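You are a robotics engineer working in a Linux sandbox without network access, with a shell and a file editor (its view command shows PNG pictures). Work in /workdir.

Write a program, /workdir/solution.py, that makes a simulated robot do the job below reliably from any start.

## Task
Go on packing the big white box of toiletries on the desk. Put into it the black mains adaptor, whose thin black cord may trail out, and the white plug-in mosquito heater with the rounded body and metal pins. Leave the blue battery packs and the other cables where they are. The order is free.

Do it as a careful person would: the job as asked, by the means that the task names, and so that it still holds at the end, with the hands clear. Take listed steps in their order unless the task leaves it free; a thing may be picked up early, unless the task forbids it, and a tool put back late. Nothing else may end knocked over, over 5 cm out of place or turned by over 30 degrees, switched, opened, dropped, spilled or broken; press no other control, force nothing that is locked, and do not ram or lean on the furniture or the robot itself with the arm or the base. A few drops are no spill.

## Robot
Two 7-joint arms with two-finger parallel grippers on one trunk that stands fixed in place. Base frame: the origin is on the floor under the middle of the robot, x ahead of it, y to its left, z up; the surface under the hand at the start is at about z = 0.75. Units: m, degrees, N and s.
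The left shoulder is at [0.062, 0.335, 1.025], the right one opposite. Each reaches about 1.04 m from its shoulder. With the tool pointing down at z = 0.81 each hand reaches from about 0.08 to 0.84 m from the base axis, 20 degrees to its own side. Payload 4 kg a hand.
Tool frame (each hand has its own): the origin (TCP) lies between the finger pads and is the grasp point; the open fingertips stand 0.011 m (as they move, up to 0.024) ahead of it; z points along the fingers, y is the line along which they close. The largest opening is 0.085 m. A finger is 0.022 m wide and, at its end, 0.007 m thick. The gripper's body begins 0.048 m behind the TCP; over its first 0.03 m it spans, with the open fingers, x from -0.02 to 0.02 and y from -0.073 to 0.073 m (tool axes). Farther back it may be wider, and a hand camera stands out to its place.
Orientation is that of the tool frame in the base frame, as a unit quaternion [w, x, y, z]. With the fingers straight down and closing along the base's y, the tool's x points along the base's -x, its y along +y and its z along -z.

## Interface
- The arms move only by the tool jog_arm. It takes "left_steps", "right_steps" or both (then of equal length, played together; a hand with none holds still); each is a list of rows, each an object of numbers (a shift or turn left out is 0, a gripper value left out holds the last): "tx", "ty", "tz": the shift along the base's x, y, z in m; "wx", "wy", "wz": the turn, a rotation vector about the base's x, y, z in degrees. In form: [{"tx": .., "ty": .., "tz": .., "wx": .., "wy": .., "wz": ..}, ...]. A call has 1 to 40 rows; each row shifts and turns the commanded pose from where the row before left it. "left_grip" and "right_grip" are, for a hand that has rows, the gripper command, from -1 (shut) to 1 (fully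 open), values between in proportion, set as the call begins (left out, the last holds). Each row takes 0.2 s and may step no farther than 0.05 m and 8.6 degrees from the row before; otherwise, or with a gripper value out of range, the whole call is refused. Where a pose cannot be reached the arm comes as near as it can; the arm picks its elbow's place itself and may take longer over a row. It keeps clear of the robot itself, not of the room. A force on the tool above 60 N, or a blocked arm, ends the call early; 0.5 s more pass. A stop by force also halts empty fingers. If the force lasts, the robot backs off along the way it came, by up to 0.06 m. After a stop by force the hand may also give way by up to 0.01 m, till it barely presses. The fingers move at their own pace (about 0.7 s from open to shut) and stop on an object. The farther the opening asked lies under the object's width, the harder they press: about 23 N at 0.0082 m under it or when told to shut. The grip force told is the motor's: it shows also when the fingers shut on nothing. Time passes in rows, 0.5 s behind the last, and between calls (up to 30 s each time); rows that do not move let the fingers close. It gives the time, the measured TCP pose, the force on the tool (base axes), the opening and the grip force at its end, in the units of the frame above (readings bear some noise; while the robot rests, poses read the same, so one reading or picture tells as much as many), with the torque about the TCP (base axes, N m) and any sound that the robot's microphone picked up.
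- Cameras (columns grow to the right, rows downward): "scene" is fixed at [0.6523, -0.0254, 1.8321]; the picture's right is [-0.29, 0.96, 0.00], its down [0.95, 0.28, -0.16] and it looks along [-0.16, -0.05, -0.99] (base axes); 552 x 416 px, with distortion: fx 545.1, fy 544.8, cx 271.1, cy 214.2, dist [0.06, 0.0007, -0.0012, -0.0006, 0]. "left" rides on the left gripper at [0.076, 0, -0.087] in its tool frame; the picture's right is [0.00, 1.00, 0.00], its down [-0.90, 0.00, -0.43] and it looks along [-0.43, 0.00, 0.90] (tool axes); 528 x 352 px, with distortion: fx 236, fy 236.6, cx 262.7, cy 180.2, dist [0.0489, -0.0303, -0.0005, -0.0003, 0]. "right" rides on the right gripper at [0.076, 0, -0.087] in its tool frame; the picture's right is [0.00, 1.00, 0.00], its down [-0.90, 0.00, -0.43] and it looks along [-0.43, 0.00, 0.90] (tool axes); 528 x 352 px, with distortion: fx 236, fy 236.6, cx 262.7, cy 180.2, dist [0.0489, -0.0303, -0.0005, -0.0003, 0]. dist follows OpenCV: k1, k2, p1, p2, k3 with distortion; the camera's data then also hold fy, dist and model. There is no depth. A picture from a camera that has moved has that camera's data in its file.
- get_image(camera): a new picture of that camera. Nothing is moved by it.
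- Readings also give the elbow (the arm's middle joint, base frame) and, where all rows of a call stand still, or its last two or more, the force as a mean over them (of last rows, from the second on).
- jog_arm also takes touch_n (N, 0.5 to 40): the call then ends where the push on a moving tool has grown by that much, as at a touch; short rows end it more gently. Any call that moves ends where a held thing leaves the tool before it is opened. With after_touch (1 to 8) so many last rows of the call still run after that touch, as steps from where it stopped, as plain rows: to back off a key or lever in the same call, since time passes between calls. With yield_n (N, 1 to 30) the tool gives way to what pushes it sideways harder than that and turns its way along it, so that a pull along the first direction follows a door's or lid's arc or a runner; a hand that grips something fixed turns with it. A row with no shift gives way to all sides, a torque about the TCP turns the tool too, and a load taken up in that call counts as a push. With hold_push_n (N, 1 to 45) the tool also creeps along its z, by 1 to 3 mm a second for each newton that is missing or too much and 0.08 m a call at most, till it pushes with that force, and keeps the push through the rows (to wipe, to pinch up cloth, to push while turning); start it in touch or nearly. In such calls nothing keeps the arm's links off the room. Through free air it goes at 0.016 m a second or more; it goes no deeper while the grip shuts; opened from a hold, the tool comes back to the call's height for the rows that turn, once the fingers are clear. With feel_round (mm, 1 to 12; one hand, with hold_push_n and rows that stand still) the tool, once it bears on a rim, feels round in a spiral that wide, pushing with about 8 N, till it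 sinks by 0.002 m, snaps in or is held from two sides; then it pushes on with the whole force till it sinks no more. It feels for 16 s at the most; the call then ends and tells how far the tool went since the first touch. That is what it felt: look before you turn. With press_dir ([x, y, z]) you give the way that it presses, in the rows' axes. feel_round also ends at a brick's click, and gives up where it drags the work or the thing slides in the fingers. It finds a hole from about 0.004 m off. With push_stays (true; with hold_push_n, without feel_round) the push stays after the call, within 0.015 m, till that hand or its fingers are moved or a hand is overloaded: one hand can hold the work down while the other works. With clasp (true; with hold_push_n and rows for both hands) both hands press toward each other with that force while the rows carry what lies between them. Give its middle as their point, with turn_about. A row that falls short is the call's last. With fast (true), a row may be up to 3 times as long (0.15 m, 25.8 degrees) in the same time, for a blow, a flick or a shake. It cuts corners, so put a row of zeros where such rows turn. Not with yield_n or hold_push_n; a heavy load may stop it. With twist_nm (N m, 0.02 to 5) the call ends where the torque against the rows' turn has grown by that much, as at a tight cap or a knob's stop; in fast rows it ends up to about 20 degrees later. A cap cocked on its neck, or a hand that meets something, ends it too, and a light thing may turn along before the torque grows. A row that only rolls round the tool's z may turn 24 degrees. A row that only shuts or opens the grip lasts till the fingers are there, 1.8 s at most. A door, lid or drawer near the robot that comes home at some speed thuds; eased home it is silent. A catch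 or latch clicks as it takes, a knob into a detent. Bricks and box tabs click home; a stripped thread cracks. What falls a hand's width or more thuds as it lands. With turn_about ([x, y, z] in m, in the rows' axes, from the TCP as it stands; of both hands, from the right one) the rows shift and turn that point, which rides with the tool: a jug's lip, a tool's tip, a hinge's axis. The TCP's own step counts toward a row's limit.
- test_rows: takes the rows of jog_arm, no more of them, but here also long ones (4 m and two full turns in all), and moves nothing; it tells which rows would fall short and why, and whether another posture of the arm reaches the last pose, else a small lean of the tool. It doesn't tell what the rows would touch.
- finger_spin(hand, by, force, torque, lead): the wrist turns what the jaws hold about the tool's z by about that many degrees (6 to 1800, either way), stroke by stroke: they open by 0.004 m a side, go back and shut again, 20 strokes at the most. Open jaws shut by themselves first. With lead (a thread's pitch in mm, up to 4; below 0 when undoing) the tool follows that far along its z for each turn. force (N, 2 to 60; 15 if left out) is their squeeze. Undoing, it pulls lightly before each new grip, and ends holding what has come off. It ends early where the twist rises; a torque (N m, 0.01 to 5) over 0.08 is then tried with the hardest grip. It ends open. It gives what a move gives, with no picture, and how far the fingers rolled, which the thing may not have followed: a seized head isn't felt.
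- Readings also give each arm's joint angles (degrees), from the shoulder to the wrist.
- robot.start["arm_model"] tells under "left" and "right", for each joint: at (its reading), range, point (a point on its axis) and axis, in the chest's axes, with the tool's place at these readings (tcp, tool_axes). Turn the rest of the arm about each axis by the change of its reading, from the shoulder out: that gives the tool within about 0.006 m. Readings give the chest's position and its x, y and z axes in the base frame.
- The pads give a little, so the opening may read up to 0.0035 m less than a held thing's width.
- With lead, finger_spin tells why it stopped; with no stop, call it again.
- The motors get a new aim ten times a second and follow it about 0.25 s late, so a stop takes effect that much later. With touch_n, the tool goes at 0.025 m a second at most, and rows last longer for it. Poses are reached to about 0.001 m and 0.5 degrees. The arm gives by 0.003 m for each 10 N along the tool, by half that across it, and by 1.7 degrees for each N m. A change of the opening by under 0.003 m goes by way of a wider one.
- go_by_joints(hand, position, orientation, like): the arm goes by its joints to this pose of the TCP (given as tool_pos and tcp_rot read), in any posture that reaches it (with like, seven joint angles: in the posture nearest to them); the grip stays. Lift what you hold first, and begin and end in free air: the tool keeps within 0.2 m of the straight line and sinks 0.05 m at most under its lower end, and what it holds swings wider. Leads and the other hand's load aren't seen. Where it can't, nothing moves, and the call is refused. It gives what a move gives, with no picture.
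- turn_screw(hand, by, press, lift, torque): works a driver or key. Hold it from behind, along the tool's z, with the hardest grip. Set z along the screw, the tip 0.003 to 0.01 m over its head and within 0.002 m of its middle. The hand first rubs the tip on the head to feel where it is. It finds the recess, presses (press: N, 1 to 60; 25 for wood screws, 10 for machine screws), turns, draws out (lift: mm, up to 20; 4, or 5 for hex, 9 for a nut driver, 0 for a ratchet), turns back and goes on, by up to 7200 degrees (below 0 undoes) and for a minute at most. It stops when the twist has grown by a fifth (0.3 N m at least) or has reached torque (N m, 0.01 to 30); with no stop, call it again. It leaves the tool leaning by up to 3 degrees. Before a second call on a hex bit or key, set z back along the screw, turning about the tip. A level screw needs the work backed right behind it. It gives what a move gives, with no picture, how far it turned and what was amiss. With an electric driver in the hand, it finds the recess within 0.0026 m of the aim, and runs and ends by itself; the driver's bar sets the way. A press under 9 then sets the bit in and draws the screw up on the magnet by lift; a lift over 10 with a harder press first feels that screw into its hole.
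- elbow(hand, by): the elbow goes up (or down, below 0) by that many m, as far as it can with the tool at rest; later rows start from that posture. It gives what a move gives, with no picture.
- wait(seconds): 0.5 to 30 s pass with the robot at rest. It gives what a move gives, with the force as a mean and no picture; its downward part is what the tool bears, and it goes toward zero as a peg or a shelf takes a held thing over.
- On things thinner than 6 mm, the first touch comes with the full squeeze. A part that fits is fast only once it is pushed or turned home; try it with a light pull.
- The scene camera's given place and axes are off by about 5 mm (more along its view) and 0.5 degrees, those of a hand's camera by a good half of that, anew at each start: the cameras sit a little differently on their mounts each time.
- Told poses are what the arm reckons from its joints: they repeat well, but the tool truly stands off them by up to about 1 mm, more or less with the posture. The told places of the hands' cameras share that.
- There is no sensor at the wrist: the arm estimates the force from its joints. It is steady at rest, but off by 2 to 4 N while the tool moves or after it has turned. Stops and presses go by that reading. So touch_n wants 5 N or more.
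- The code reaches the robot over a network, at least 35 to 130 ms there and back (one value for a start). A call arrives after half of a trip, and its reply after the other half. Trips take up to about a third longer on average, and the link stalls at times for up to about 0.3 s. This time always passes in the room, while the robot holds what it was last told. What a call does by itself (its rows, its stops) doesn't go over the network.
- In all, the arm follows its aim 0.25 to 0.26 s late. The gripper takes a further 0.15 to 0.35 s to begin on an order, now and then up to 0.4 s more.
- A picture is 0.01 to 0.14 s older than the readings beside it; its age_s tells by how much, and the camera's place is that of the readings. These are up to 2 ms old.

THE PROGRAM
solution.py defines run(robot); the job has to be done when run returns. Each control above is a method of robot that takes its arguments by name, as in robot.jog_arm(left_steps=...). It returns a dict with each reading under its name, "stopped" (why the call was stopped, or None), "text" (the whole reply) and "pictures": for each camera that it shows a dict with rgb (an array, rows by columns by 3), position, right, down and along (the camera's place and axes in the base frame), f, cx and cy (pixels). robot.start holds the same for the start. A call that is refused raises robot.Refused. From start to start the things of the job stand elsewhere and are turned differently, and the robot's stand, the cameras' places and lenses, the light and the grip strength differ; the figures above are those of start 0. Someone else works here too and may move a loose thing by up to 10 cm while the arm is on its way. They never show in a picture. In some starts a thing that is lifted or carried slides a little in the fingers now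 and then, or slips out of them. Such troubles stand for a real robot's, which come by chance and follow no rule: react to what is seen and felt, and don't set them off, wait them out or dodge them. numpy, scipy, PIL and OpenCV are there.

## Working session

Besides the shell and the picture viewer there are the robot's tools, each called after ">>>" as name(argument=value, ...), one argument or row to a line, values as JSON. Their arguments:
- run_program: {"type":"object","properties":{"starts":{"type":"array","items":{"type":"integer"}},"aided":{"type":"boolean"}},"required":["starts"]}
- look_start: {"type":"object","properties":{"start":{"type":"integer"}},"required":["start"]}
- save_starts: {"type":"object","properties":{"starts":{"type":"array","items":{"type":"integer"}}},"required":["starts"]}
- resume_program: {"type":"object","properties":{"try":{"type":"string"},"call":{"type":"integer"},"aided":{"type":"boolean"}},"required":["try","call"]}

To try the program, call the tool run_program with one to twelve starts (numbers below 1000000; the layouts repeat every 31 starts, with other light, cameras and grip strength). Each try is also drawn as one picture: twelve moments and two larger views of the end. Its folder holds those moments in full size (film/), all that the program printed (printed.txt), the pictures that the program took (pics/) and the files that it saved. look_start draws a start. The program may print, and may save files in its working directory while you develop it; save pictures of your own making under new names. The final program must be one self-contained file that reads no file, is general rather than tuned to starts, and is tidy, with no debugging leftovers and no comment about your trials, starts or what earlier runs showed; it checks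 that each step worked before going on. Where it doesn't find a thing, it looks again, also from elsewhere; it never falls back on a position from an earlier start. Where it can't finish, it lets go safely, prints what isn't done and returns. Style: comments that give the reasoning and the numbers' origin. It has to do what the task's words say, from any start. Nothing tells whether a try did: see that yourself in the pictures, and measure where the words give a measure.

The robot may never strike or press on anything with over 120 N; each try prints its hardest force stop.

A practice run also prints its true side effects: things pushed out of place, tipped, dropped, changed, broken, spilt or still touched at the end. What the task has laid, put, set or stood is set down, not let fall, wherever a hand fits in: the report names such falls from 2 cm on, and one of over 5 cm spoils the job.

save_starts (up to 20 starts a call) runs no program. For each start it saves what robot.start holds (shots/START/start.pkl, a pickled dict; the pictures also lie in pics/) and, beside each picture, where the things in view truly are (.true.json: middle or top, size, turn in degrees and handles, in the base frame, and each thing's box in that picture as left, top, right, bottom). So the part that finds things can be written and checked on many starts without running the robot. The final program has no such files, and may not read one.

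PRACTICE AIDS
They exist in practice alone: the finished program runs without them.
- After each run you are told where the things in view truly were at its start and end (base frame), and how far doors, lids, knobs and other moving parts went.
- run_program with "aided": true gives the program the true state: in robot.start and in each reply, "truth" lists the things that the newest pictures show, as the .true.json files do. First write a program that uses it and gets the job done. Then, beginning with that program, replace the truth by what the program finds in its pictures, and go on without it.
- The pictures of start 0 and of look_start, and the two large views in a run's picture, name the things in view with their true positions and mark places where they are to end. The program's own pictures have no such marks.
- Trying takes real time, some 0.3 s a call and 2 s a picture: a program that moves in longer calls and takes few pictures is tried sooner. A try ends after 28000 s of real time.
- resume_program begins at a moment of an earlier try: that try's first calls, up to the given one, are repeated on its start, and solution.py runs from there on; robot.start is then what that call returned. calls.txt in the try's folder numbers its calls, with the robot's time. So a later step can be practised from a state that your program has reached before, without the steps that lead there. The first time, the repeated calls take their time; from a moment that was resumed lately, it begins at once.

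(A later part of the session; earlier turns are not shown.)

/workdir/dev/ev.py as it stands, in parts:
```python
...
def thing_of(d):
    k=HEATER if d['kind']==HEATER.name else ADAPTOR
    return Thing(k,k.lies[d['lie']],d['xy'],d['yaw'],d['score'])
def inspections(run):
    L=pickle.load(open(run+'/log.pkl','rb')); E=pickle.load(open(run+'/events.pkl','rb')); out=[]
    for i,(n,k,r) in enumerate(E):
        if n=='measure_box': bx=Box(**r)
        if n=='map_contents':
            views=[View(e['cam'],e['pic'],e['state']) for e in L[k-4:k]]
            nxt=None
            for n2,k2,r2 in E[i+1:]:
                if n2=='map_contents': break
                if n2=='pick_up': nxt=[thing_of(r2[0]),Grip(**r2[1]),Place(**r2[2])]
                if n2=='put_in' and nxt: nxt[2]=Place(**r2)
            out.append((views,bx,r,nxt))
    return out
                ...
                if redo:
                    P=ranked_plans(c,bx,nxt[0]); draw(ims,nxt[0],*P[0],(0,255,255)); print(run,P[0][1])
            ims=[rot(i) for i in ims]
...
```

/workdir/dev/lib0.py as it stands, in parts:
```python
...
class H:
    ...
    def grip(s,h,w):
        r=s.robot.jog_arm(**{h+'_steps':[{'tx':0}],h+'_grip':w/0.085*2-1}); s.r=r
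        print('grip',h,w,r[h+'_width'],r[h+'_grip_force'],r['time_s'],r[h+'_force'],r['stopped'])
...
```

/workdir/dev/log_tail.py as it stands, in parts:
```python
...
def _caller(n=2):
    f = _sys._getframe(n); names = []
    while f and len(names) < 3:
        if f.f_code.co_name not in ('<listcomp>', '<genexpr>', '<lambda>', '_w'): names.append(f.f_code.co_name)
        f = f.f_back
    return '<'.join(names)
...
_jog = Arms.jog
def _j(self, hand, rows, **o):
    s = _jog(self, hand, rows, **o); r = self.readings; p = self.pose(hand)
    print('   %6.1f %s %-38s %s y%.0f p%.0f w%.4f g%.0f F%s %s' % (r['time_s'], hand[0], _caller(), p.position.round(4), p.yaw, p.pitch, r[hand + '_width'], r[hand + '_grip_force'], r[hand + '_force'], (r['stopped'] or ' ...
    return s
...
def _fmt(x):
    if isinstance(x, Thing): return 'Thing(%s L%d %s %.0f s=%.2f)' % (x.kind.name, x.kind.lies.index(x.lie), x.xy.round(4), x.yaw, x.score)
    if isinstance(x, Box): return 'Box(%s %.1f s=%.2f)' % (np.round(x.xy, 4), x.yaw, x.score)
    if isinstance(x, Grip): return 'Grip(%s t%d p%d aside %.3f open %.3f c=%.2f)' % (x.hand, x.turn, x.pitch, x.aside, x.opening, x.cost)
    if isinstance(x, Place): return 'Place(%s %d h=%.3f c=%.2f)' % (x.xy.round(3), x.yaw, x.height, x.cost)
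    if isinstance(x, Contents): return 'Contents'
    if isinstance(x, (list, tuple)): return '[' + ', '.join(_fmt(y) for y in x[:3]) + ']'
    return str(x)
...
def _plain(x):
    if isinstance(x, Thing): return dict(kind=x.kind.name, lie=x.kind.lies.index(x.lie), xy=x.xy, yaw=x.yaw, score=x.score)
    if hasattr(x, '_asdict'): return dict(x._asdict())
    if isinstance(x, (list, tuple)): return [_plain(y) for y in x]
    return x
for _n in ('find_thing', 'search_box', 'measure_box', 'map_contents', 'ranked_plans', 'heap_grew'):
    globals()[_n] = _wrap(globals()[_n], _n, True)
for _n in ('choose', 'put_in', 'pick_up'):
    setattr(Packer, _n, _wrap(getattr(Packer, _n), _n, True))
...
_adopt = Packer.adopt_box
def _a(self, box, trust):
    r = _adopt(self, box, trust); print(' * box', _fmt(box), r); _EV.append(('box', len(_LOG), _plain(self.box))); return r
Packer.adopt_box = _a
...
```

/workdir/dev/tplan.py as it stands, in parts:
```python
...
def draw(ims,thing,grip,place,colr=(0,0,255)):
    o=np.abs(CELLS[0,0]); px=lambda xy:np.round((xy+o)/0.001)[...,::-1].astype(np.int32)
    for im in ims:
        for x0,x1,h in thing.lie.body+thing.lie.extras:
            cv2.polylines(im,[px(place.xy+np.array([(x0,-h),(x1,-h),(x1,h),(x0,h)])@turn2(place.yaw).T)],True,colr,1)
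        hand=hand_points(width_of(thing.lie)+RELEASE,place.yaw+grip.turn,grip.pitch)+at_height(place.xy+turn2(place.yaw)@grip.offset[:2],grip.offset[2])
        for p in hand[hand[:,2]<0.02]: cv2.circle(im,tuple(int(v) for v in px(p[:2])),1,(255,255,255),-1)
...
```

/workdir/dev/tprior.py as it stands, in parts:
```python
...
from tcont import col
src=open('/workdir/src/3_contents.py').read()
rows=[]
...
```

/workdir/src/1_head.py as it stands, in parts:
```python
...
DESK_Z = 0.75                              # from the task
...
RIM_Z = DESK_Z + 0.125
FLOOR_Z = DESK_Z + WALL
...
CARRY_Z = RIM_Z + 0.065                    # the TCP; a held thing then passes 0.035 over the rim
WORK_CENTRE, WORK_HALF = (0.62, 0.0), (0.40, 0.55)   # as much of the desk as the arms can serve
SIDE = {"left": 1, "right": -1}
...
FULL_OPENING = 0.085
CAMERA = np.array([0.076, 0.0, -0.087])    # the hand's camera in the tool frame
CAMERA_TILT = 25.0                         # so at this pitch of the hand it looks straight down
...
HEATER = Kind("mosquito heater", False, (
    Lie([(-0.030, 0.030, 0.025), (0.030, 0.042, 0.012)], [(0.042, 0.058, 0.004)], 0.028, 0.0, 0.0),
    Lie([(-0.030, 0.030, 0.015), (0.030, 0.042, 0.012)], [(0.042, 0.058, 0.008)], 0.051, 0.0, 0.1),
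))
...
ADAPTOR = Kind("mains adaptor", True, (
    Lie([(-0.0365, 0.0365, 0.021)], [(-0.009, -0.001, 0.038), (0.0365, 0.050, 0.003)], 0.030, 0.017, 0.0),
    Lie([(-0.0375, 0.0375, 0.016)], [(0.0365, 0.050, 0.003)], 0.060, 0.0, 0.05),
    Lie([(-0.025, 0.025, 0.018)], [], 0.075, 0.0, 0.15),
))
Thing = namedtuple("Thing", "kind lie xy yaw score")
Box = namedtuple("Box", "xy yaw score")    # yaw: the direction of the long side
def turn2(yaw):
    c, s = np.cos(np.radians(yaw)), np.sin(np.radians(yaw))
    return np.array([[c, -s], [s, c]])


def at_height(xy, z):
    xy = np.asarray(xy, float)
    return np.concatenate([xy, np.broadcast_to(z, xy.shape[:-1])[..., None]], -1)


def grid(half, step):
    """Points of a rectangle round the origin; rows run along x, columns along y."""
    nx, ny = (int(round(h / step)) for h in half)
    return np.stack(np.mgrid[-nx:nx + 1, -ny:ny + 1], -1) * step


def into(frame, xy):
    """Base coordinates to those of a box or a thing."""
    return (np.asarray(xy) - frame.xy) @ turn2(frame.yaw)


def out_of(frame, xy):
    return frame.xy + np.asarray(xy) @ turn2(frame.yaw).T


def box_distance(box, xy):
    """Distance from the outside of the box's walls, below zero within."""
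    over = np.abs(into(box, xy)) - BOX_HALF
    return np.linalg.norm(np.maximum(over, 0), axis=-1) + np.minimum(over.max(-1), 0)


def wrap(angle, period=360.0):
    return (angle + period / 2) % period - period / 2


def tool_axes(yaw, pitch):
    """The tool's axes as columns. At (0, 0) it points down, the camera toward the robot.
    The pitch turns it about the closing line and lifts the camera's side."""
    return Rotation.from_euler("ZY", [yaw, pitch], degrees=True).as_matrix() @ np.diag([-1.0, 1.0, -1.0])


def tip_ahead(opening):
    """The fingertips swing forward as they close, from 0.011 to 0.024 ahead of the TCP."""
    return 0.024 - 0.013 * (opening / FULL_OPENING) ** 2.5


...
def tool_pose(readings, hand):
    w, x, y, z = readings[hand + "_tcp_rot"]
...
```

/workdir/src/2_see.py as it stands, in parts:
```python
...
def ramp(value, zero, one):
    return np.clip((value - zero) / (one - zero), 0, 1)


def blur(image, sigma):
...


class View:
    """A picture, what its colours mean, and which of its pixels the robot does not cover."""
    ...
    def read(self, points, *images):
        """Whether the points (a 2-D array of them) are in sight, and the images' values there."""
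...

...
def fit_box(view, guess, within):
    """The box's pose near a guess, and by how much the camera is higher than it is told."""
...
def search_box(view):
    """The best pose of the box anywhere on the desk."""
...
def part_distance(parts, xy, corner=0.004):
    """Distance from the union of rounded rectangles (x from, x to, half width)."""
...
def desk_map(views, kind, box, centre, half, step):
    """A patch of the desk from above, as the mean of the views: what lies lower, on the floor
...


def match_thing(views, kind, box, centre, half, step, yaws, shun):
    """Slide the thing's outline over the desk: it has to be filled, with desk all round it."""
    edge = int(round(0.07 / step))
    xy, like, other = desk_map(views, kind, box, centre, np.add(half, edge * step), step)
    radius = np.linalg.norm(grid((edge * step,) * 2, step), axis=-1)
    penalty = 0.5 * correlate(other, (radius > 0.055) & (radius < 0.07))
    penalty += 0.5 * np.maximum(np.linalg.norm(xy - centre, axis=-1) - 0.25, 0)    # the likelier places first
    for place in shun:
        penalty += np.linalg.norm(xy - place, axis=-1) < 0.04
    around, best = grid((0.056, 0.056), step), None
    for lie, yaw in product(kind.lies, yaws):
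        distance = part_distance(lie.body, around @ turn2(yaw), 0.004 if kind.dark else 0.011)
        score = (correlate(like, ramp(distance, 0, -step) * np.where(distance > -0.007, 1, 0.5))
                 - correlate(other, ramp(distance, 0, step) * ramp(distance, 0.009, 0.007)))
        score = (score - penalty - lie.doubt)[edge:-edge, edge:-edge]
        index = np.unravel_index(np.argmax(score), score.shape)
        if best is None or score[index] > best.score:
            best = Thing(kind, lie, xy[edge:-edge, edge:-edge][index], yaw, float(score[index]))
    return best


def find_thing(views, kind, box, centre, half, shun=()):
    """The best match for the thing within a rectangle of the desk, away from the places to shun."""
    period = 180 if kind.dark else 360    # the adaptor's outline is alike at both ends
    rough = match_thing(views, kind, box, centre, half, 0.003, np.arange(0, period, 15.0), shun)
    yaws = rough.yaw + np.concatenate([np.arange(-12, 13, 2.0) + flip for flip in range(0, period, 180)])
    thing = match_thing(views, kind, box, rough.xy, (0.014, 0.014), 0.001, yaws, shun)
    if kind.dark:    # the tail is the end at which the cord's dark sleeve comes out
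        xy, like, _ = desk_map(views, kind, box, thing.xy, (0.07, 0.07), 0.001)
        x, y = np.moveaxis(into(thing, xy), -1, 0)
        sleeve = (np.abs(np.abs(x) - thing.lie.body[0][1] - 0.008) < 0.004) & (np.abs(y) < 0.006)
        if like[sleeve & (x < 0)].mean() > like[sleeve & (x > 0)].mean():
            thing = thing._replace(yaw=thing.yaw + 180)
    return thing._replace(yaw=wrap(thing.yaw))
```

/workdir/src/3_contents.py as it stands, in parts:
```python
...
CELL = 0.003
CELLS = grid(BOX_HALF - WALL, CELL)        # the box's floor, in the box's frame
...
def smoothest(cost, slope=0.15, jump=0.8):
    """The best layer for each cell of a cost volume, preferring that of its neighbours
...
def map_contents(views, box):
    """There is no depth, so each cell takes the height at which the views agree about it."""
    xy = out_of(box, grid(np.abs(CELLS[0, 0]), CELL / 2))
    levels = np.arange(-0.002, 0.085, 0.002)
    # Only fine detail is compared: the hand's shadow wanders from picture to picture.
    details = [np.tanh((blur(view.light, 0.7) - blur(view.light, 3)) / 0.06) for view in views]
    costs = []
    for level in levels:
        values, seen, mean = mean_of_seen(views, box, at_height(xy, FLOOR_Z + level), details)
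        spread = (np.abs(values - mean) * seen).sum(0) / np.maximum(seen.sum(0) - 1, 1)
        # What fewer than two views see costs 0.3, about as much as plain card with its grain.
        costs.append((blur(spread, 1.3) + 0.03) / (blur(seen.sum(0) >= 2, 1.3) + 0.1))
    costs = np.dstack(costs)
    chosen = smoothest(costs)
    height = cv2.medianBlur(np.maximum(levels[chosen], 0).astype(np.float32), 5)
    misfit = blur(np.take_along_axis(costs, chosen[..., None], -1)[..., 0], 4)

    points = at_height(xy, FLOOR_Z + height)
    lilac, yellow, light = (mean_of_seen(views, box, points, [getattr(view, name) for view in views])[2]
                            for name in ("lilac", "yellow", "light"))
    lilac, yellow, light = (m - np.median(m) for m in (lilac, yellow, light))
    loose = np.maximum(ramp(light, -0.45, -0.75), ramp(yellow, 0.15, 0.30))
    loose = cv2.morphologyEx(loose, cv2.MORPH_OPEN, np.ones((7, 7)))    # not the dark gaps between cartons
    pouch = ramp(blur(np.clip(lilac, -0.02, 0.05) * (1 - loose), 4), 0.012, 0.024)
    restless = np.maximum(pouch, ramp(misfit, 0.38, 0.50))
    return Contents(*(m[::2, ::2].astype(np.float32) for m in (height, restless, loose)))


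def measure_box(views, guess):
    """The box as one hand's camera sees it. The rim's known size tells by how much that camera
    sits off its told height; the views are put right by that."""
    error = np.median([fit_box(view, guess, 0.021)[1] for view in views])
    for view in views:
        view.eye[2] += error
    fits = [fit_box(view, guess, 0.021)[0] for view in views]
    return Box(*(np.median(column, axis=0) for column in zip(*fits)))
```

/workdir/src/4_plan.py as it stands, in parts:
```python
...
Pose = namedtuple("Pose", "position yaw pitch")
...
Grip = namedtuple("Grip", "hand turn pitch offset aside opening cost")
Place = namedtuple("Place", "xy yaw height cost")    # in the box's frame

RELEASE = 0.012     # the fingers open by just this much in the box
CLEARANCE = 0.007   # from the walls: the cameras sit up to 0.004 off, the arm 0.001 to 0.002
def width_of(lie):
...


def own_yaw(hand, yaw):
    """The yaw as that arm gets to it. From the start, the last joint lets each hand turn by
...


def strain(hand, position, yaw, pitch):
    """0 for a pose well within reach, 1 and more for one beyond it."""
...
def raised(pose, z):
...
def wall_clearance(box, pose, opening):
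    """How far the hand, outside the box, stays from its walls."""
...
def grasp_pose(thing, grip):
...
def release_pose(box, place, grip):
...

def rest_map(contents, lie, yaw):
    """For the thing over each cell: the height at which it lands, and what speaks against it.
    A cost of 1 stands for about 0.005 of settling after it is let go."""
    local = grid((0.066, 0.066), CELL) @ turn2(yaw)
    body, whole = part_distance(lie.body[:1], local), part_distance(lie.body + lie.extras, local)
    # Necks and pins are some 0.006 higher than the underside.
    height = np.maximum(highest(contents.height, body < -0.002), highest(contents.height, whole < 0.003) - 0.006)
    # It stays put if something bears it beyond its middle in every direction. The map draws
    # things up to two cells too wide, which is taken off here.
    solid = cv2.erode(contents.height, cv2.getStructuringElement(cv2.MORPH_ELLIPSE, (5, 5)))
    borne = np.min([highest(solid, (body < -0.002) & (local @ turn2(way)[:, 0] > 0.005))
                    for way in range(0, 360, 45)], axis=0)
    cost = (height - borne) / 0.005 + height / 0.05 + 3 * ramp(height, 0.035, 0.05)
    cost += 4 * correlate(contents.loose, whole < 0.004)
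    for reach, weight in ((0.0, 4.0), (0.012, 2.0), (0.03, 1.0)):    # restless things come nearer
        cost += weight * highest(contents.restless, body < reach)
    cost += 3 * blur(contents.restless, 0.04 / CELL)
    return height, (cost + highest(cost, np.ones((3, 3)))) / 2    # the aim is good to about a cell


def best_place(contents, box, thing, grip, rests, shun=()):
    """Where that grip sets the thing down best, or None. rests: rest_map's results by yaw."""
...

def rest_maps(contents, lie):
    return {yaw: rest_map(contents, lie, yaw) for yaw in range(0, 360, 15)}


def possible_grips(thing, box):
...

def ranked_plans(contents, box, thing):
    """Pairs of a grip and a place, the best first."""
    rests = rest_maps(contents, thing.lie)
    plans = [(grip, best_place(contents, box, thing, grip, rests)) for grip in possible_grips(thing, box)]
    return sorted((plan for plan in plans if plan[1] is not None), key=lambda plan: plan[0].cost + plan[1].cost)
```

View /workdir/dev/a.png

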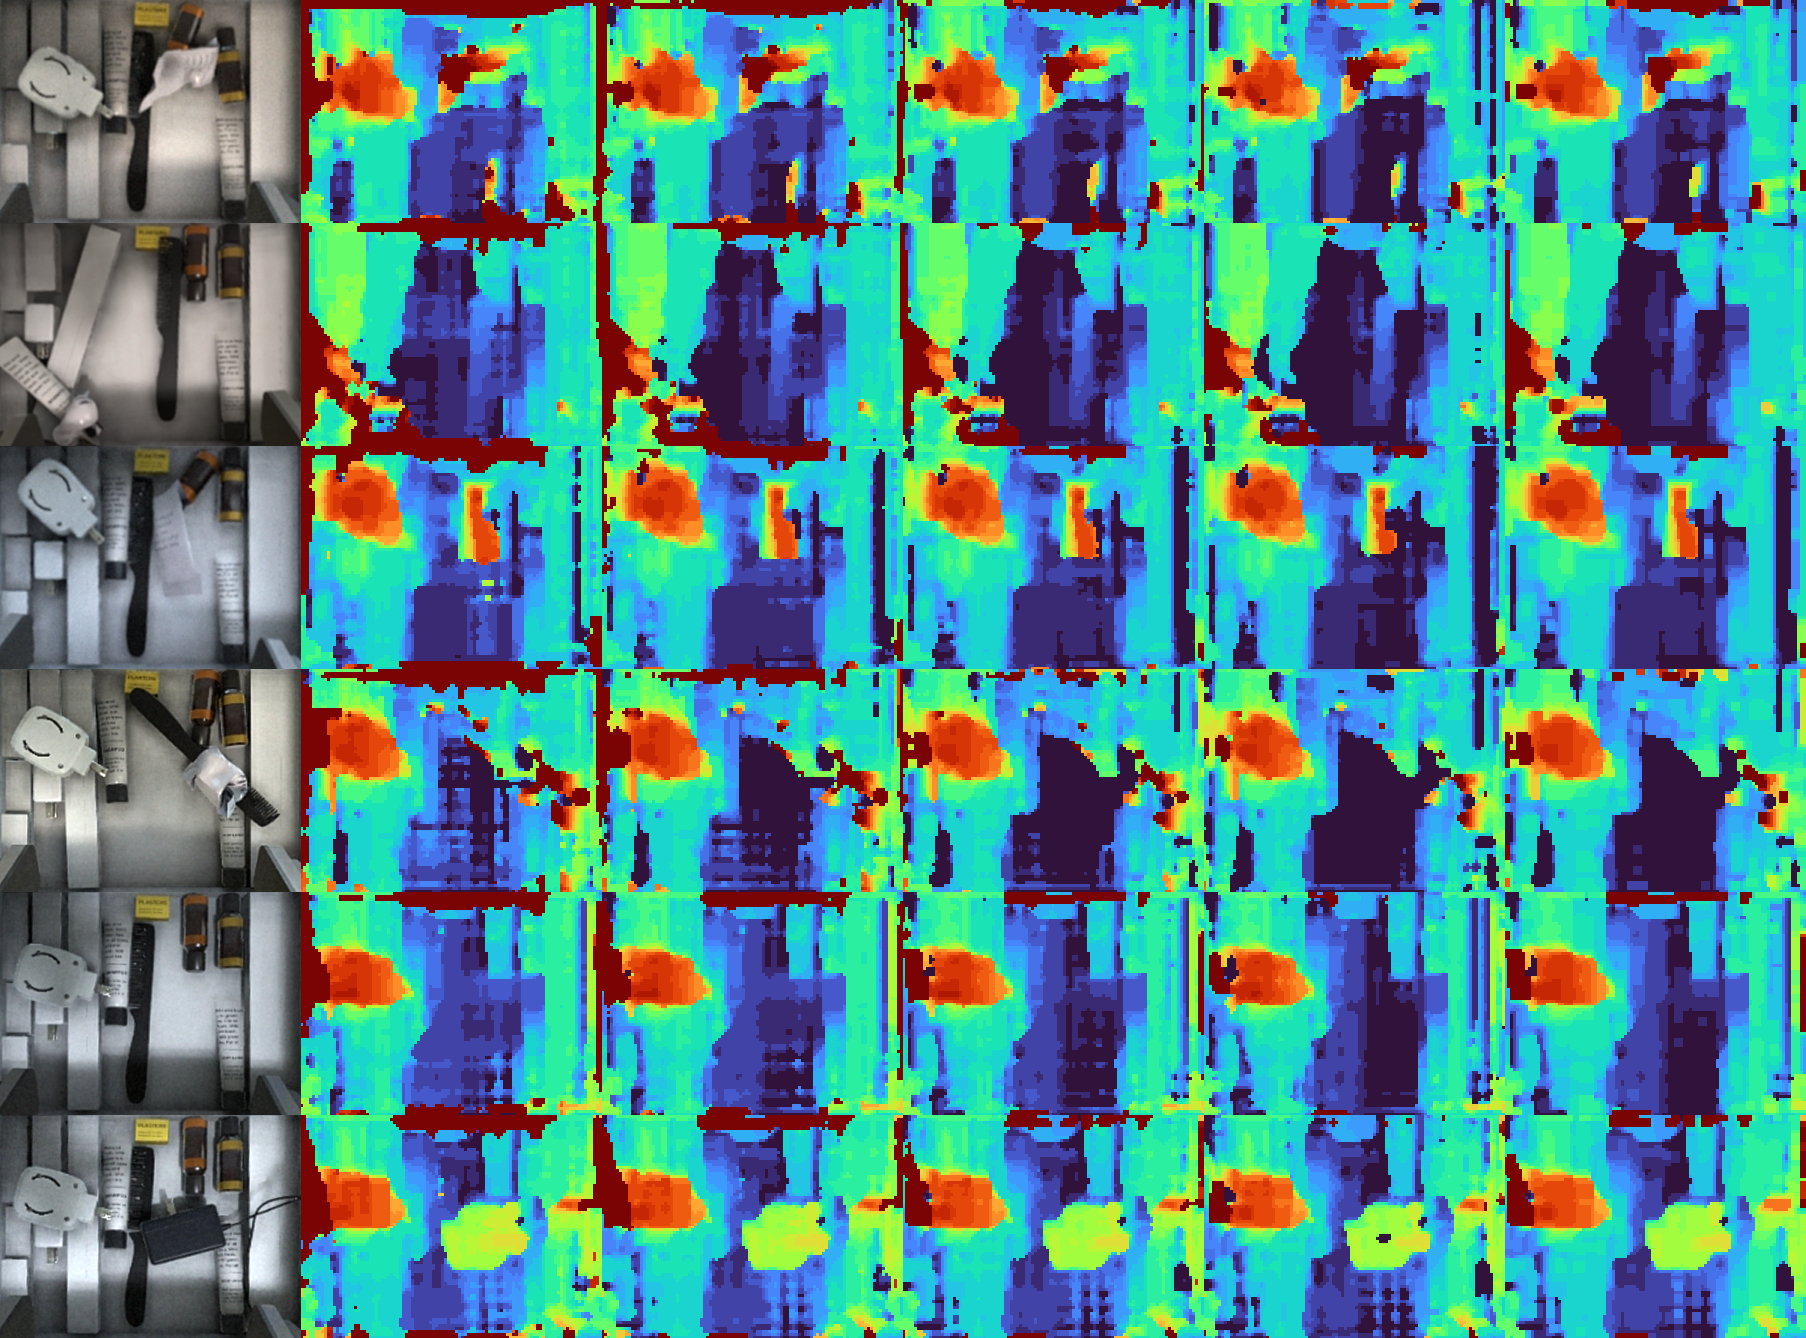

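```bash
cd /workdir; python3 - <<'E'
s=open('src/3_contents.py').read()
s=s.replace("""    chosen = smoothest(costs)
    height = cv2.medianBlur(np.maximum(levels[chosen], 0).astype(np.float32), 5)
""","""    chosen = smoothest(costs + 1.2 * levels)    # where nothing tells, the lower height is the likelier
    height = cv2.medianBlur(np.maximum(levels[chosen], 0), 5)
    height = cv2.morphologyEx(height, cv2.MORPH_OPEN, disc(0.007, CELL / 2))    # narrower peaks are mismatches
""")
s=s.replace("levels = np.arange(-0.002, 0.085, 0.002)","levels = np.arange(-0.002, 0.075, 0.002, dtype=np.float32)")
s=s.replace("""    error = np.median([fit_box(view, guess, 0.021)[1] for view in views])
    for view in views:
        view.eye[2] += error
    fits = [fit_box(view, guess, 0.021)[0] for view in views]
    return Box(*(np.median(column, axis=0) for column in zip(*fits)))
""","""    error = np.median([fit_box(view, guess, 0.012)[1] for view in views])
    for view in views:
        view.eye[2] += error
    xy, yaw, score = zip(*(fit_box(view, guess, 0.009)[0] for view in views))
    return Box(np.median(xy, axis=0), np.median(yaw), min(score))


def dark_body_at(view, box, place):
    \"\"\"Whether the picture shows, about that place, a black patch too wide for a comb or a bottle.\"\"\"
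    xy = out_of(box, place.xy + grid((0.05, 0.05), 0.002))
    seen, light = view.read(at_height(xy, FLOOR_Z + place.height + 0.025), view.light)
    card = np.percentile(view.read(at_height(out_of(box, CELLS), FLOOR_Z + 0.02), view.light)[1], 75)
    dark = (seen & (light < card - 0.6)).astype(np.uint8)
    return cv2.erode(dark, disc(0.016, 0.002), borderValue=0).any()
""")
open('src/3_contents.py','w').write(s)

s=open('src/1_head.py').read()
s=s.replace('''def into(frame, xy):''','''def disc(radius, step):
    return (np.linalg.norm(grid((radius, radius), step), axis=-1) <= radius).astype(np.uint8)


def into(frame, xy):''')
open('src/1_head.py','w').write(s)

s=open('src/2_see.py').read()
a=s.index('def find_thing')
s=s[:a]+'''def guess_thing(views, kind, box, shun):
    """The likeliest place of the thing on the whole desk, away from the places to shun."""
    return match_thing(views, kind, box, WORK_CENTRE, WORK_HALF, 0.004, kind.lies, range(0, 360, 30), shun)


def fit_thing(view, guess, box):
    """The thing's exact pose, given that it lies within 0.014 and 12 degrees of a guess."""
    yaws = guess.yaw + np.arange(-12, 13, 2.0)
    return match_thing([view], guess.kind, box, guess.xy, (0.014, 0.014), 0.001, [guess.lie], yaws)


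def find_thing(view, kind, box, near):
    """The thing in a picture from close above, within 0.12 of a point."""
    rough = [match_thing([view], kind, box, near, (0.12, 0.12), 0.003, [lie], range(0, 360, 15)) for lie in kind.lies]
    rough = max(rough, key=lambda thing: thing.score)
    ends = [fit_thing(view, rough._replace(yaw=wrap(rough.yaw + flip)), box) for flip in (0, 180)]
    if not kind.dark:
        return max(ends, key=lambda thing: thing.score)
    # The adaptor's outline is alike at both ends; its tail is where the cord's dark sleeve comes out.
    xy, like, _ = desk_map([view], kind, box, rough.xy, (0.07, 0.07), 0.001)
    sleeve = [(rough.lie.body[0][1] + 0.004, rough.lie.body[0][1] + 0.012, 0.006)]
    return max(ends, key=lambda thing: like[part_distance(sleeve, into(thing, xy)) < 0].mean())


'''
s=s.replace("def match_thing(views, kind, box, centre, half, step, yaws, shun):","def match_thing(views, kind, box, centre, half, step, lies, yaws, shun=()):")
s=s.replace("for lie, yaw in product(kind.lies, yaws):","for lie, yaw in product(lies, yaws):")
s=s.replace("""    rough = [match_thing([view], kind, box, near, (0.12, 0.12), 0.003, [lie], range(0, 360, 15)) for lie in kind.lies]
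    rough = max(rough, key=lambda thing: thing.score)
""","""    rough = match_thing([view], kind, box, near, (0.12, 0.12), 0.003, kind.lies, range(0, 360, 15))
""")
open('src/2_see.py','w').write(s)

s=open('src/4_plan.py').read()
s=s.replace("""    solid = cv2.erode(contents.height, cv2.getStructuringElement(cv2.MORPH_ELLIPSE, (5, 5)))""","""    solid = cv2.erode(contents.height, disc(2 * CELL, CELL))""")
s=s.replace("3 * ramp(height, 0.035, 0.05)","8 * ramp(height, 0.035, 0.05)    # no high piles")
s=s.replace("""def rest_map(contents, lie, yaw):""","""def rest_map(contents, thing, yaw):""")
s=s.replace("""    local = grid((0.066, 0.066), CELL) @ turn2(yaw)
    body,""","""    lie, local = thing.lie, grid((0.066, 0.066), CELL) @ turn2(yaw)
    body,""")
s=s.replace("""    cost += 3 * blur(contents.restless, 0.04 / CELL)
""","""    near_restless = blur(contents.restless, 0.035 / CELL)
    cost += 3 * near_restless
    if thing.kind is ADAPTOR:    # the cord's loop comes down some 0.09 behind it
        index = ((CELLS - CELLS[0, 0] + 0.09 * turn2(yaw)[:, 0]) / CELL).astype(np.float32)
        cost += 4 * cv2.remap(near_restless, index[..., 1], index[..., 0], cv2.INTER_NEAREST)
""")
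s=s.replace('''def rest_maps(contents, lie):
    return {yaw: rest_map(contents, lie, yaw) for yaw in range(0, 360, 15)}''','''def rest_maps(contents, thing):
    return {yaw: rest_map(contents, thing, yaw) for yaw in range(0, 360, 15)}''')
a=s.index('def ranked_plans')
s=s[:a]+'''def ranked_plans(contents, box, thing):
    """The ways to pack the thing, the best first."""
    rests = rest_maps(contents, thing)
    pairs = [(grip, best_place(contents, box, thing, grip, rests)) for grip in possible_grips(thing, box)]
    return sorted((Plan(grip.cost + place.cost, grip, place) for grip, place in pairs if place), key=lambda p: p.cost)


def with_thing(contents, thing, place, margin):
    """The contents as they will be with the thing set down, and a margin round it."""
    covered = part_distance(thing.lie.body + thing.lie.extras, into(place, CELLS)) < margin
    return contents._replace(height=np.where(covered, np.float32(place.height + thing.lie.height), contents.height))


def plans_leaving_room(contents, box, thing, later):
    """The box has few good places. If another thing is to follow, whichever of the two gains
    more by it has the first choice."""
    plans = ranked_plans(contents, box, thing)
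    theirs = ranked_plans(contents, box, later) if plans and later else []
    if not theirs:
        return plans
    left_over = ranked_plans(with_thing(contents, thing, plans[0].place, 0.006), box, later)
    if left_over and left_over[0].cost < theirs[0].cost + 0.5:
        return plans
    modest = ranked_plans(with_thing(contents, later, theirs[0].place, 0.012), box, thing)
    if modest and (not left_over or modest[0].cost + theirs[0].cost < plans[0].cost + left_over[0].cost):
        return modest + plans
    return plans


'''
s=s.replace('''Place = namedtuple("Place", "xy yaw height cost")    # in the box's frame
''','''Place = namedtuple("Place", "xy yaw height cost")    # in the box's frame
Plan = namedtuple("Plan", "cost grip place")
''')
open('src/4_plan.py','w').write(s)
E
cat > src/5_move.py <<'E'
# ---------------------------------------------------------------- moving

class Setback(Exception):
    """A step did not work out; the next try begins with a new look."""


# The force estimate is off by up to 4 N while the tool moves, and by up to 6 N when it turns
# from rising to sinking. So a way down begins with the firmer touch and ends with the light one.
FIRM_TOUCH, LIGHT_TOUCH = 9.0, 5.0
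STILL = {"tz": 0.0}


def other(hand):
    return "left" if hand == "right" else "right"


def park_pose(hand):
    """Out of the other arm's way and the scene camera's, the camera toward the desk's middle."""
    return Pose(np.array([0.38, 0.44 * SIDE[hand], 1.10]), 130 * SIDE[hand], 35)


def viewing_pose(hand, target, eye_z, yaws):
    """The camera over a point of the desk, at the first of the yaws that is in reach. Where
    the arm is too short for that, it looks in from the robot's side."""
    poses = []
    for yaw, pitch in product(np.multiply(yaws, SIDE[hand]), (CAMERA_TILT, 35, 45)):
        back = turn2(yaw)[:, 0] * (eye_z - RIM_Z) * np.tan(np.radians(pitch - CAMERA_TILT))
        poses.append(Pose(at_height(target + back, eye_z) - tool_axes(yaw, pitch) @ CAMERA, yaw, pitch))
    return min(poses, key=lambda pose: max(strain(hand, *pose), 0.9))


def grip_command(opening):
    return float(np.clip(2 * opening / FULL_OPENING - 1, -1, 1))


class Arms:
    """The robot's controls in terms of poses, and its latest readings."""

    def __init__(self, robot):
        self.robot, self.readings = robot, robot.start

    def look(self, camera):
        return View(camera, self.robot.get_image(camera=camera)["pictures"][camera], self.readings)

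    def width(self, hand):
        return self.readings[hand + "_width"]

    def pose(self, hand):
        position, axes = tool_pose(self.readings, hand)
        yaw, pitch = np.degrees(np.arctan2([-axes[0, 1], axes[2, 0]], [axes[1, 1], -axes[2, 2]]))
        return Pose(position, own_yaw(hand, yaw), pitch)

    def off(self, hand, pose):
        return np.linalg.norm(self.pose(hand).position - pose.position)

    def rows(self, hand, legs, angle=8.0):
        """Rows along straight lines from the hand's pose. A leg is a pose and the rows' length."""
        rows, (position, axes) = [], tool_pose(self.readings, hand)
        start = np.hstack(self.pose(hand))
        for pose, step in legs:
            end = np.array([*pose.position, own_yaw(hand, pose.yaw), pose.pitch])
            count = max(np.linalg.norm((end - start)[:3]) / step, np.linalg.norm((end - start)[3:]) / angle)
            for point in np.linspace(start, end, int(count) + 2)[1:]:
                turned = tool_axes(*point[3:])
                turn = Rotation.from_matrix(turned @ axes.T).as_rotvec(degrees=True)
                rows.append(dict(zip(("tx", "ty", "tz", "wx", "wy", "wz"), np.hstack([point[:3] - position, turn]).tolist())))
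                position, axes = point[:3], turned
            start = end
        return rows

    def jog(self, rows, **options):
        """Play rows, given by hand, 40 to a call. Gives why they were stopped, or None."""
        count = max(map(len, rows.values()))
        for first in range(0, count, 40):
            steps = {hand + "_steps": (own + [STILL] * count)[first:min(first + 40, count)] for hand, own in rows.items()}
            self.readings = self.robot.jog_arm(**steps, **options)
            if self.readings["stopped"]:
                break
        return self.readings["stopped"]

    def can_follow(self, hand, poses):
        reply = self.robot.test_rows(**{hand + "_steps": self.rows(hand, [(pose, 0.3) for pose in poses], 45.0)})
        return not reply.get(hand + " hand would fall short")

    def rise(self, hand):
        """Straight up to above the rim, slowly over the first 0.02."""
        pose = self.pose(hand)
        if pose.position[2] < CARRY_Z - 0.01:
            legs = [(raised(pose, min(pose.position[2] + 0.02, CARRY_Z)), 0.008), (raised(pose, CARRY_Z), 0.03)]
            if self.jog({hand: self.rows(hand, legs)}):
                raise Setback(f"the {hand} arm {self.readings['stopped']}")

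    def travel(self, hand, pose, opening=None, within=0.006):
        """Through the free air above the rim, while the other arm makes way. The last row stands
        still, so that the arm is at rest for a picture."""
        for side in SIDE:
            self.rise(side)
        options = {} if opening is None else {hand + "_grip": grip_command(opening)}
        for _ in range(2):
            rows = {hand: self.rows(hand, [(pose, 0.045)]) + [STILL]}
            if self.off(other(hand), park_pose(other(hand))) > 0.05:
                rows[other(hand)] = self.rows(other(hand), [(park_pose(other(hand)), 0.045)])
            if self.jog(rows, **options):
                raise Setback(f"the {hand} arm {self.readings['stopped']}")
            if self.off(hand, pose) < within:
                return
        raise Setback(f"the {hand} arm does not get to its pose")

    def park(self):
        for hand in SIDE:
            if self.off(hand, park_pose(hand)) > 0.05:
                self.travel(hand, park_pose(hand), within=0.05)

    def sink(self, hand, pose, z, force, step=0.005):
        """Over to above the pose, then down to z or until something is touched. True if it is."""
        legs = [(raised(pose, self.pose(hand).position[2]), 0.005), (raised(pose, z), step)]
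        return bool(self.jog({hand: self.rows(hand, legs)}, touch_n=force))

    def set_opening(self, hand, opening):
        self.jog({hand: [STILL]}, **{hand + "_grip": grip_command(opening)})


E
cat > src/6_job.py <<'E'
# ---------------------------------------------------------------- the job

SURE = 0.55      # from close above the things match by 0.75 to 0.9, anything else by under 0.5
BOX_SEEN = 0.45  # the rim scores 0.6 to 1 where it is, under 0.3 elsewhere
TRIES = 6
VANTAGES = [(0.55, 0.15), (0.55, -0.15), (0.78, 0.33), (0.78, -0.33), (0.36, 0.15), (0.36, -0.15), (0.88, 0.0)]


def nearer_hand(xy):
    return "left" if xy[1] > 0 else "right"


def heap_grew(before, after, kind, where=True):
    """Whether the box holds a new patch as wide and high as a good part of the thing."""
    rise = cv2.morphologyEx(after.height - before.height, cv2.MORPH_OPEN, disc(0.007, CELL))
    new = (rise > 0.012) & (after.restless < 0.5) & where
    x0, x1, half = kind.lies[0].body[0]
    return new.sum() * CELL ** 2 > 0.35 * (x1 - x0) * 2 * half


class Packer:
    def __init__(self, robot):
        self.arms = Arms(robot)
        self.overview = [View(camera, robot.start["pictures"][camera], robot.start) for camera in ("scene", *SIDE)]
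        self.box = None
        self.contents = None
        self.held = None    # while a thing is in the fingers: the hand, and the pose where it took it

    # ---- finding

    def look_from_above(self, hand, xy, eye_z=1.07, yaws=(135, 180, 90)):
        self.arms.travel(hand, viewing_pose(hand, np.asarray(xy), eye_z, yaws), FULL_OPENING, within=0.05)
        return self.arms.look(hand)

    def adopt_box(self, box, error=0.0):
        """Take over a good sighting of the box, unless it differs by less than that camera's error."""
        if box.score < BOX_SEEN:
            return False
        if self.box is None:
            self.box = box
        else:    # its two ends are alike, and the map of the contents has to keep its own
            turned = wrap(box.yaw - self.box.yaw, 180)
            if np.linalg.norm(box.xy - self.box.xy) > error or abs(turned) > 3:
                self.box = box._replace(yaw=self.box.yaw + turned)
        return True

    def check_box(self, view):
        """The box may have been moved: it has to be seen where it is thought to be, or anew."""
        if not self.adopt_box(fit_box(view, self.box, 0.015)[0]):
            scene = self.arms.look("scene")
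            if not (self.adopt_box(fit_box(scene, self.box, 0.018)[0], 0.018)
                    or self.adopt_box(search_box(scene)) or self.adopt_box(search_box(view))):
                raise Setback("the box is out of sight")

    def searching_views(self):
        """Pictures of the desk, ever more thorough: the latest overview, a new one with the arms
        out of the way (for three guesses), and then the hands' views from all over the desk."""
        yield self.overview
        self.arms.park()
        self.overview = [self.arms.look(camera) for camera in ("scene", *SIDE)]
        self.adopt_box(search_box(self.overview[0]), 0.018)
        yield from [self.overview] * 3
        for vantage in VANTAGES:
            yield [self.look_from_above(nearer_hand(vantage), vantage, 1.15, (180, 135))]

    def find_on_desk(self, kind):
        """Look from close above at each likely place. None if the thing is nowhere on the desk."""
        shun = []
        for views in self.searching_views():
            if self.box is None and not self.adopt_box(search_box(views[0])):
                continue
            guess = guess_thing(views, kind, self.box, shun)
            if guess.score > 0.25:
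                view = self.look_from_above(nearer_hand(guess.xy), guess.xy)
                self.check_box(view)
                thing = find_thing(view, kind, self.box, guess.xy)
                if thing.score > SURE:
                    return thing
                shun.append(guess.xy)
        if self.box is None:
            raise Setback("the box is not to be found")
        return None

    def see_again(self, view, thing):
        """The thing in a new picture: where it was, or where someone has moved it since."""
        seen = fit_thing(view, thing, self.box)
        if seen.score > SURE and np.linalg.norm(seen.xy - thing.xy) < 0.01 and abs(seen.yaw - thing.yaw) < 10:
            return seen
        return find_thing(view, thing.kind, self.box, thing.xy)

    def inspect_box(self, hand):
        """Map the contents from four points, far enough apart for heights to some 0.002."""
        views = []
        for x, y in ((-0.02, 0.06), (0.03, 0.0), (-0.02, -0.06), (-0.02, 0.0)):
            views.append(self.look_from_above(hand, self.box.xy + [x, y * SIDE[hand]], 1.08, (180,)))
            if len(views) == 1:
                self.check_box(views[0])
        if not self.adopt_box(measure_box(views, self.box)):
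            raise Setback("the box was not in the same place in all pictures")
        self.contents = map_contents(views, self.box)

    # ---- picking up

    def choose(self, thing):
        """The best plan that the arm can follow, or None."""
        later = None
        if thing.kind is HEATER:    # only to leave it room; as it will go in, the cord toward the robot
            later = guess_thing(self.overview, ADAPTOR, self.box, [])._replace(lie=ADAPTOR.lies[0], yaw=180.0)
        for plan in plans_leaving_room(self.contents, self.box, thing, later):
            hand, take = plan.grip.hand, grasp_pose(thing, plan.grip)
            above, give = raised(take, CARRY_Z), release_pose(self.box, plan.place, plan.grip)
            if self.arms.off(other(hand), park_pose(other(hand))) > 0.05:
                self.arms.travel(hand, above, plan.grip.opening, within=0.05)    # the test minds the other arm
            if self.arms.can_follow(hand, [above, take, above, raised(give, CARRY_Z), give]):
                return plan
        return None

    def slide_clear(self, thing):
        """Too near the wall for the open hand: press on it with shut fingers and draw it away."""
        nudges = np.eye(2) * 0.001
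        away = box_distance(self.box, thing.xy + nudges) - box_distance(self.box, thing.xy - nudges)
        away /= np.linalg.norm(away)
        yaw = np.degrees(np.arctan2(away[1], away[0]))    # the hand leans away from the wall
        fingertip = tool_axes(yaw, CAMERA_TILT) @ [-0.011, 0, tip_ahead(0)]
        pose = Pose(at_height(thing.xy, DESK_Z + thing.lie.height) - fingertip, yaw, CAMERA_TILT)
        hand = min(SIDE, key=lambda h: (max(strain(h, *pose), 0.5), h != nearer_hand(thing.xy)))
        if strain(hand, *pose) > 1 or wall_clearance(self.box, pose, 0.0) < 0.004:
            raise Setback(f"no hand gets at the {thing.kind.name}")
        self.arms.travel(hand, raised(pose, CARRY_Z), FULL_OPENING)
        seen = self.see_again(self.arms.look(hand), thing)
        if np.linalg.norm(seen.xy - thing.xy) > 0.01:
            return seen
        self.arms.set_opening(hand, 0.0)
        self.land(hand, pose, pose.position[2] - 0.012)
        start = self.arms.pose(hand)
        if abs(start.position[2] - pose.position[2]) > 0.009:
            raise Setback(f"the fingers did not land on the {thing.kind.name}")
        # The pads' rubber holds better on the thing than the thing does on the desk.
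        goal = start._replace(position=start.position + at_height(0.04 * away, 0.0))
        self.arms.jog({hand: self.arms.rows(hand, [(goal, 0.005)])}, hold_push_n=LIGHT_TOUCH, press_dir=[0.0, 0.0, -1.0])
        self.arms.rise(hand)
        self.arms.set_opening(hand, FULL_OPENING)
        return find_thing(self.arms.look(hand), thing.kind, self.box, thing.xy)

    def go_down_to(self, thing, grip):
        """Bring the open fingers round the thing, looking from above and again from just over it.
        Gives the thing as last seen, and whether the hand went all the way."""
        hand, above = grip.hand, raised(grasp_pose(thing, grip), CARRY_Z)
        if self.arms.off(hand, above) > 0.004 or abs(self.arms.width(hand) - grip.opening) > 0.003:
            self.arms.travel(hand, above, grip.opening)
        for gap in (0.045, 0.0):
            view = self.arms.look(hand)
            if gap:
                self.check_box(view)
            seen = self.see_again(view, thing)
            pose = grasp_pose(seen, grip)
            # The fingers hide part of the outline at the second look, which lowers the match.
            if (seen.score < SURE - 0.1 or seen.lie is not thing.lie or np.linalg.norm(seen.xy - thing.xy) > 0.012
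                    or abs(wrap(seen.yaw - thing.yaw)) > 12 or wall_clearance(self.box, pose, grip.opening) < 0.003):
                return seen, False
            thing = seen
            if self.arms.sink(hand, pose, pose.position[2] + gap, FIRM_TOUCH):
                raise Setback(f"the hand met something on its way down to the {thing.kind.name}")
        return thing, True

    def pick_up(self, thing):
        for _ in range(TRIES):
            if thing.score < SURE:
                break
            plan = self.choose(thing)
            if plan is None:
                thing = self.slide_clear(thing)
                continue
            hand = plan.grip.hand
            thing, arrived = self.go_down_to(thing, plan.grip)
            if arrived:
                self.held = hand, self.arms.pose(hand)
                self.arms.set_opening(hand, 0.0)
                # The pads give by up to 0.0035; a pad on the pins reads much wider.
                if abs(self.arms.width(hand) - width_of(thing.lie)) > 0.006:
                    raise Setback(f"the fingers did not close on the {thing.kind.name}'s body")
                self.arms.rise(hand)
                self.check_hold()
                return thing, plan
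        raise Setback(f"the {thing.kind.name} is not where it was seen")

    # ---- setting down

    def check_hold(self):
        if self.held and self.arms.width(self.held[0]) < 0.012:    # narrower than any part but cord and pins
            raise Setback("it slipped out of the fingers")

    def land(self, hand, pose, lowest):
        """Down to just above a pose and then on, gently, until something bears the hand."""
        self.arms.sink(hand, pose, pose.position[2] + 0.012, FIRM_TOUCH)
        self.check_hold()
        self.arms.sink(hand, pose, lowest, LIGHT_TOUCH, step=0.002)
        self.check_hold()

    def let_go(self, hand):
        opening = min(self.arms.width(hand) + RELEASE, FULL_OPENING)
        self.arms.set_opening(hand, opening)
        if self.arms.width(hand) < opening - 0.004:    # they open late at times
            self.arms.set_opening(hand, opening)
        self.held = None
        self.arms.rise(hand)

    def put_in(self, thing, grip, place):
        hand, shun = grip.hand, []
        for _ in range(3):
            planned = release_pose(self.box, place, grip)
            self.arms.travel(hand, raised(planned, CARRY_Z))
            self.check_hold()
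            self.check_box(self.arms.look(hand))
            pose = release_pose(self.box, place, grip)
            if np.linalg.norm(pose.position - planned.position) < 0.02:
                self.land(hand, pose, FLOOR_Z + grip.offset[2] - 0.003)
                # Much too high, it is the hand that has met something, and the thing would fall.
                if self.arms.pose(hand).position[2] < pose.position[2] + 0.018:
                    self.let_go(hand)
                    return place
                shun.append(place)
            place = best_place(self.contents, self.box, thing, grip, rest_maps(self.contents, thing), shun)
            if place is None:
                break
        raise Setback(f"the {thing.kind.name} finds no place in the box")

    def free_hands(self):
        """After a setback: what is still held goes back to where it was taken from."""
        if self.held:
            hand, pose = self.held
            if self.arms.width(hand) > 0.002 and self.arms.off(hand, pose) > 0.01:
                self.arms.travel(hand, raised(pose, CARRY_Z))
                self.arms.sink(hand, pose, pose.position[2] + 0.012, FIRM_TOUCH)
                self.arms.sink(hand, pose, pose.position[2] - 0.003, LIGHT_TOUCH, step=0.002)
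            self.let_go(hand)

    # ---- the whole of it

    def try_packing(self, kind, without):
        """True if the thing is then seen in the box. without: an earlier map of the contents, or None."""
        self.free_hands()
        thing = self.find_on_desk(kind)
        if thing is None:    # it may have slipped into the box
            self.inspect_box(nearer_hand(self.box.xy))
            return without is not None and heap_grew(without, self.contents, kind)
        if self.contents is None:
            self.inspect_box(nearer_hand(self.box.xy + 0.5 * thing.xy))
        thing, plan = self.pick_up(thing)
        place = self.put_in(thing, plan.grip, plan.place)
        if kind.dark and dark_body_at(self.arms.look(plan.grip.hand), self.box, place):
            return True
        before = self.contents
        self.inspect_box(plan.grip.hand)
        return heap_grew(before, self.contents, kind, np.linalg.norm(CELLS - place.xy, axis=-1) < 0.06)


def run(robot):
    packer, undone = Packer(robot), []
    # The heater first: the adaptor's cord sweeps over the desk and then lies across the rim.
    for kind in (HEATER, ADAPTOR):
        without = None
        for _ in range(TRIES):
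            without = without or packer.contents
            try:
                if packer.try_packing(kind, without):
                    print(f"The {kind.name} lies in the box.")
                    break
                print(f"The {kind.name} is not seen in the box.")
            except (Setback, robot.Refused) as setback:
                print(f"Setback with the {kind.name}: {setback}.")
        else:
            undone.append(kind.name)
    try:
        packer.free_hands()
        packer.arms.park()
    except (Setback, robot.Refused) as setback:
        print(f"Not done: the hands are not clear, as {setback}.")
    for name in undone:
        print(f"Not done: the {name} is not known to be in the box.")
E
python3 - <<'E'
s=open('/workdir/dev/log_tail.py').read()
s=s.replace('''def _j(self, hand, rows, **o):
    s = _jog(self, hand, rows, **o); r = self.readings; p = self.pose(hand)''','''def _j(self, rows, **o):
    t0 = self.readings['time_s']; hand = next(iter(rows))
    s = _jog(self, rows, **o); r = self.readings; p = self.pose(hand)''')
s=s.replace("hand[0], _caller(), p.position","hand[0] + '+ '[len(rows) < 2] + '%2d' % max(map(len, rows.values())), _caller(), p.position")
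s=s.replace("('find_thing', 'search_box', 'measure_box', 'map_contents', 'ranked_plans', 'heap_grew')","('guess_thing', 'find_thing', 'measure_box', 'map_contents', 'ranked_plans', 'heap_grew', 'dark_body_at')")
s=s.replace("('choose', 'put_in', 'pick_up')","('choose', 'put_in', 'pick_up', 'see_again')")
s=s.replace("    if isinstance(x, Contents)","    if isinstance(x, Plan): return 'Plan(%.2f %s %s)' % (x.cost, _fmt(x.grip), _fmt(x.place))\n    if isinstance(x, Contents)")
s=s.replace("for y in x[:3]","for y in x[:2]")
s=s.replace("    if hasattr(x, '_asdict'): return dict(x._asdict())","    if isinstance(x, Plan): return [x.cost, _plain(x.grip), _plain(x.place)]\n    if hasattr(x, '_asdict'): return dict(x._asdict())")
s=s.replace("def _a(self, box, trust):\n    r = _adopt(self, box, trust)","def _a(self, box, *a):\n    r = _adopt(self, box, *a)")
s=s.replace("[:130]","[:60]")
open('/workdir/dev/log_tail.py','w').write(s)
s=open('/workdir/dev/ev.py').read()
s=s.replace("nxt=[thing_of(r2[0]),Grip(**r2[1]),Place(**r2[2])]","nxt=[thing_of(r2[0]),Grip(**r2[-2]),Place(**r2[-1])] if len(r2)==3 else [thing_of(r2[0]),Grip(**r2[1][1]),Place(**r2[1][2])]")
s=s.replace("P=ranked_plans(c,bx,nxt[0]); draw(ims,nxt[0],*P[0],(0,255,255)); print(run,P[0][1])","""t=time.time(); later=Thing(ADAPTOR,ADAPTOR.lies[0],np.array([0.54,-0.13]),180.,1) if nxt[0].kind is HEATER else None
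                    P=plans_leaving_room(c,bx,nxt[0],later); draw(ims,nxt[0],*P[0][1:],(0,255,255)); print(run,P[0].grip[:3],P[0].place,time.time()-t)""")
open('/workdir/dev/ev.py','w').write(s)
E
python3 dev/ev.py -r runs/007_start16 runs/008_start{11,6,5,2}
```

```text
runs/007_start16 ('right', 0, 40) Place(xy=array([ 0.09 , -0.027]), yaw=150, height=0.024000000208616257, cost=0.839248161315918) 2.4391372203826904
runs/007_start16 ('left', 180, 10) Place(xy=array([0.06 , 0.045]), yaw=240, height=0.020000001415610313, cost=4.063440837093033) 0.5183308124542236
runs/008_start11 ('left', 0, 40) Place(xy=array([-0.108,  0.027]), yaw=0, height=0.02199999988079071, cost=2.738392646020162) 2.1550681591033936
runs/008_start11 ('left', 0, 25) Place(xy=array([-0.096, -0.009]), yaw=45, height=0.02199999988079071, cost=4.226130661999451) 0.46843719482421875
runs/008_start6 ('left', 180, 25) Place(xy=array([-0.03 ,  0.009]), yaw=180, height=0.003999999724328518, cost=0.800301115989685) 1.7744157314300537
runs/008_start6 ('left', 180, 25) Place(xy=array([-0.03 ,  0.009]), yaw=195, height=0.003999999724328518, cost=1.5443745867411294) 0.6386632919311523
runs/008_start5 ('left', 0, 40) Place(xy=array([-0.102, -0.009]), yaw=30, height=0.018000001087784767, cost=1.739191004558029) 1.9371287822723389
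runs/008_start5 ('left', 0, 25) Place(xy=array([ 0.078, -0.021]), yaw=120, height=0.026000000536441803, cost=2.0157256581550484) 0.41272783279418945
runs/008_start2 ('left', 180, 25) Place(xy=array([-0.09 ,  0.009]), yaw=225, height=0.01600000075995922, cost=2.146088003931431) 1.806384563446045
runs/008_start2 ('left', 180, 10) Place(xy=array([0.06 , 0.033]), yaw=240, height=0.020000001415610313, cost=2.7781144850568062) 0.4426450729370117
```

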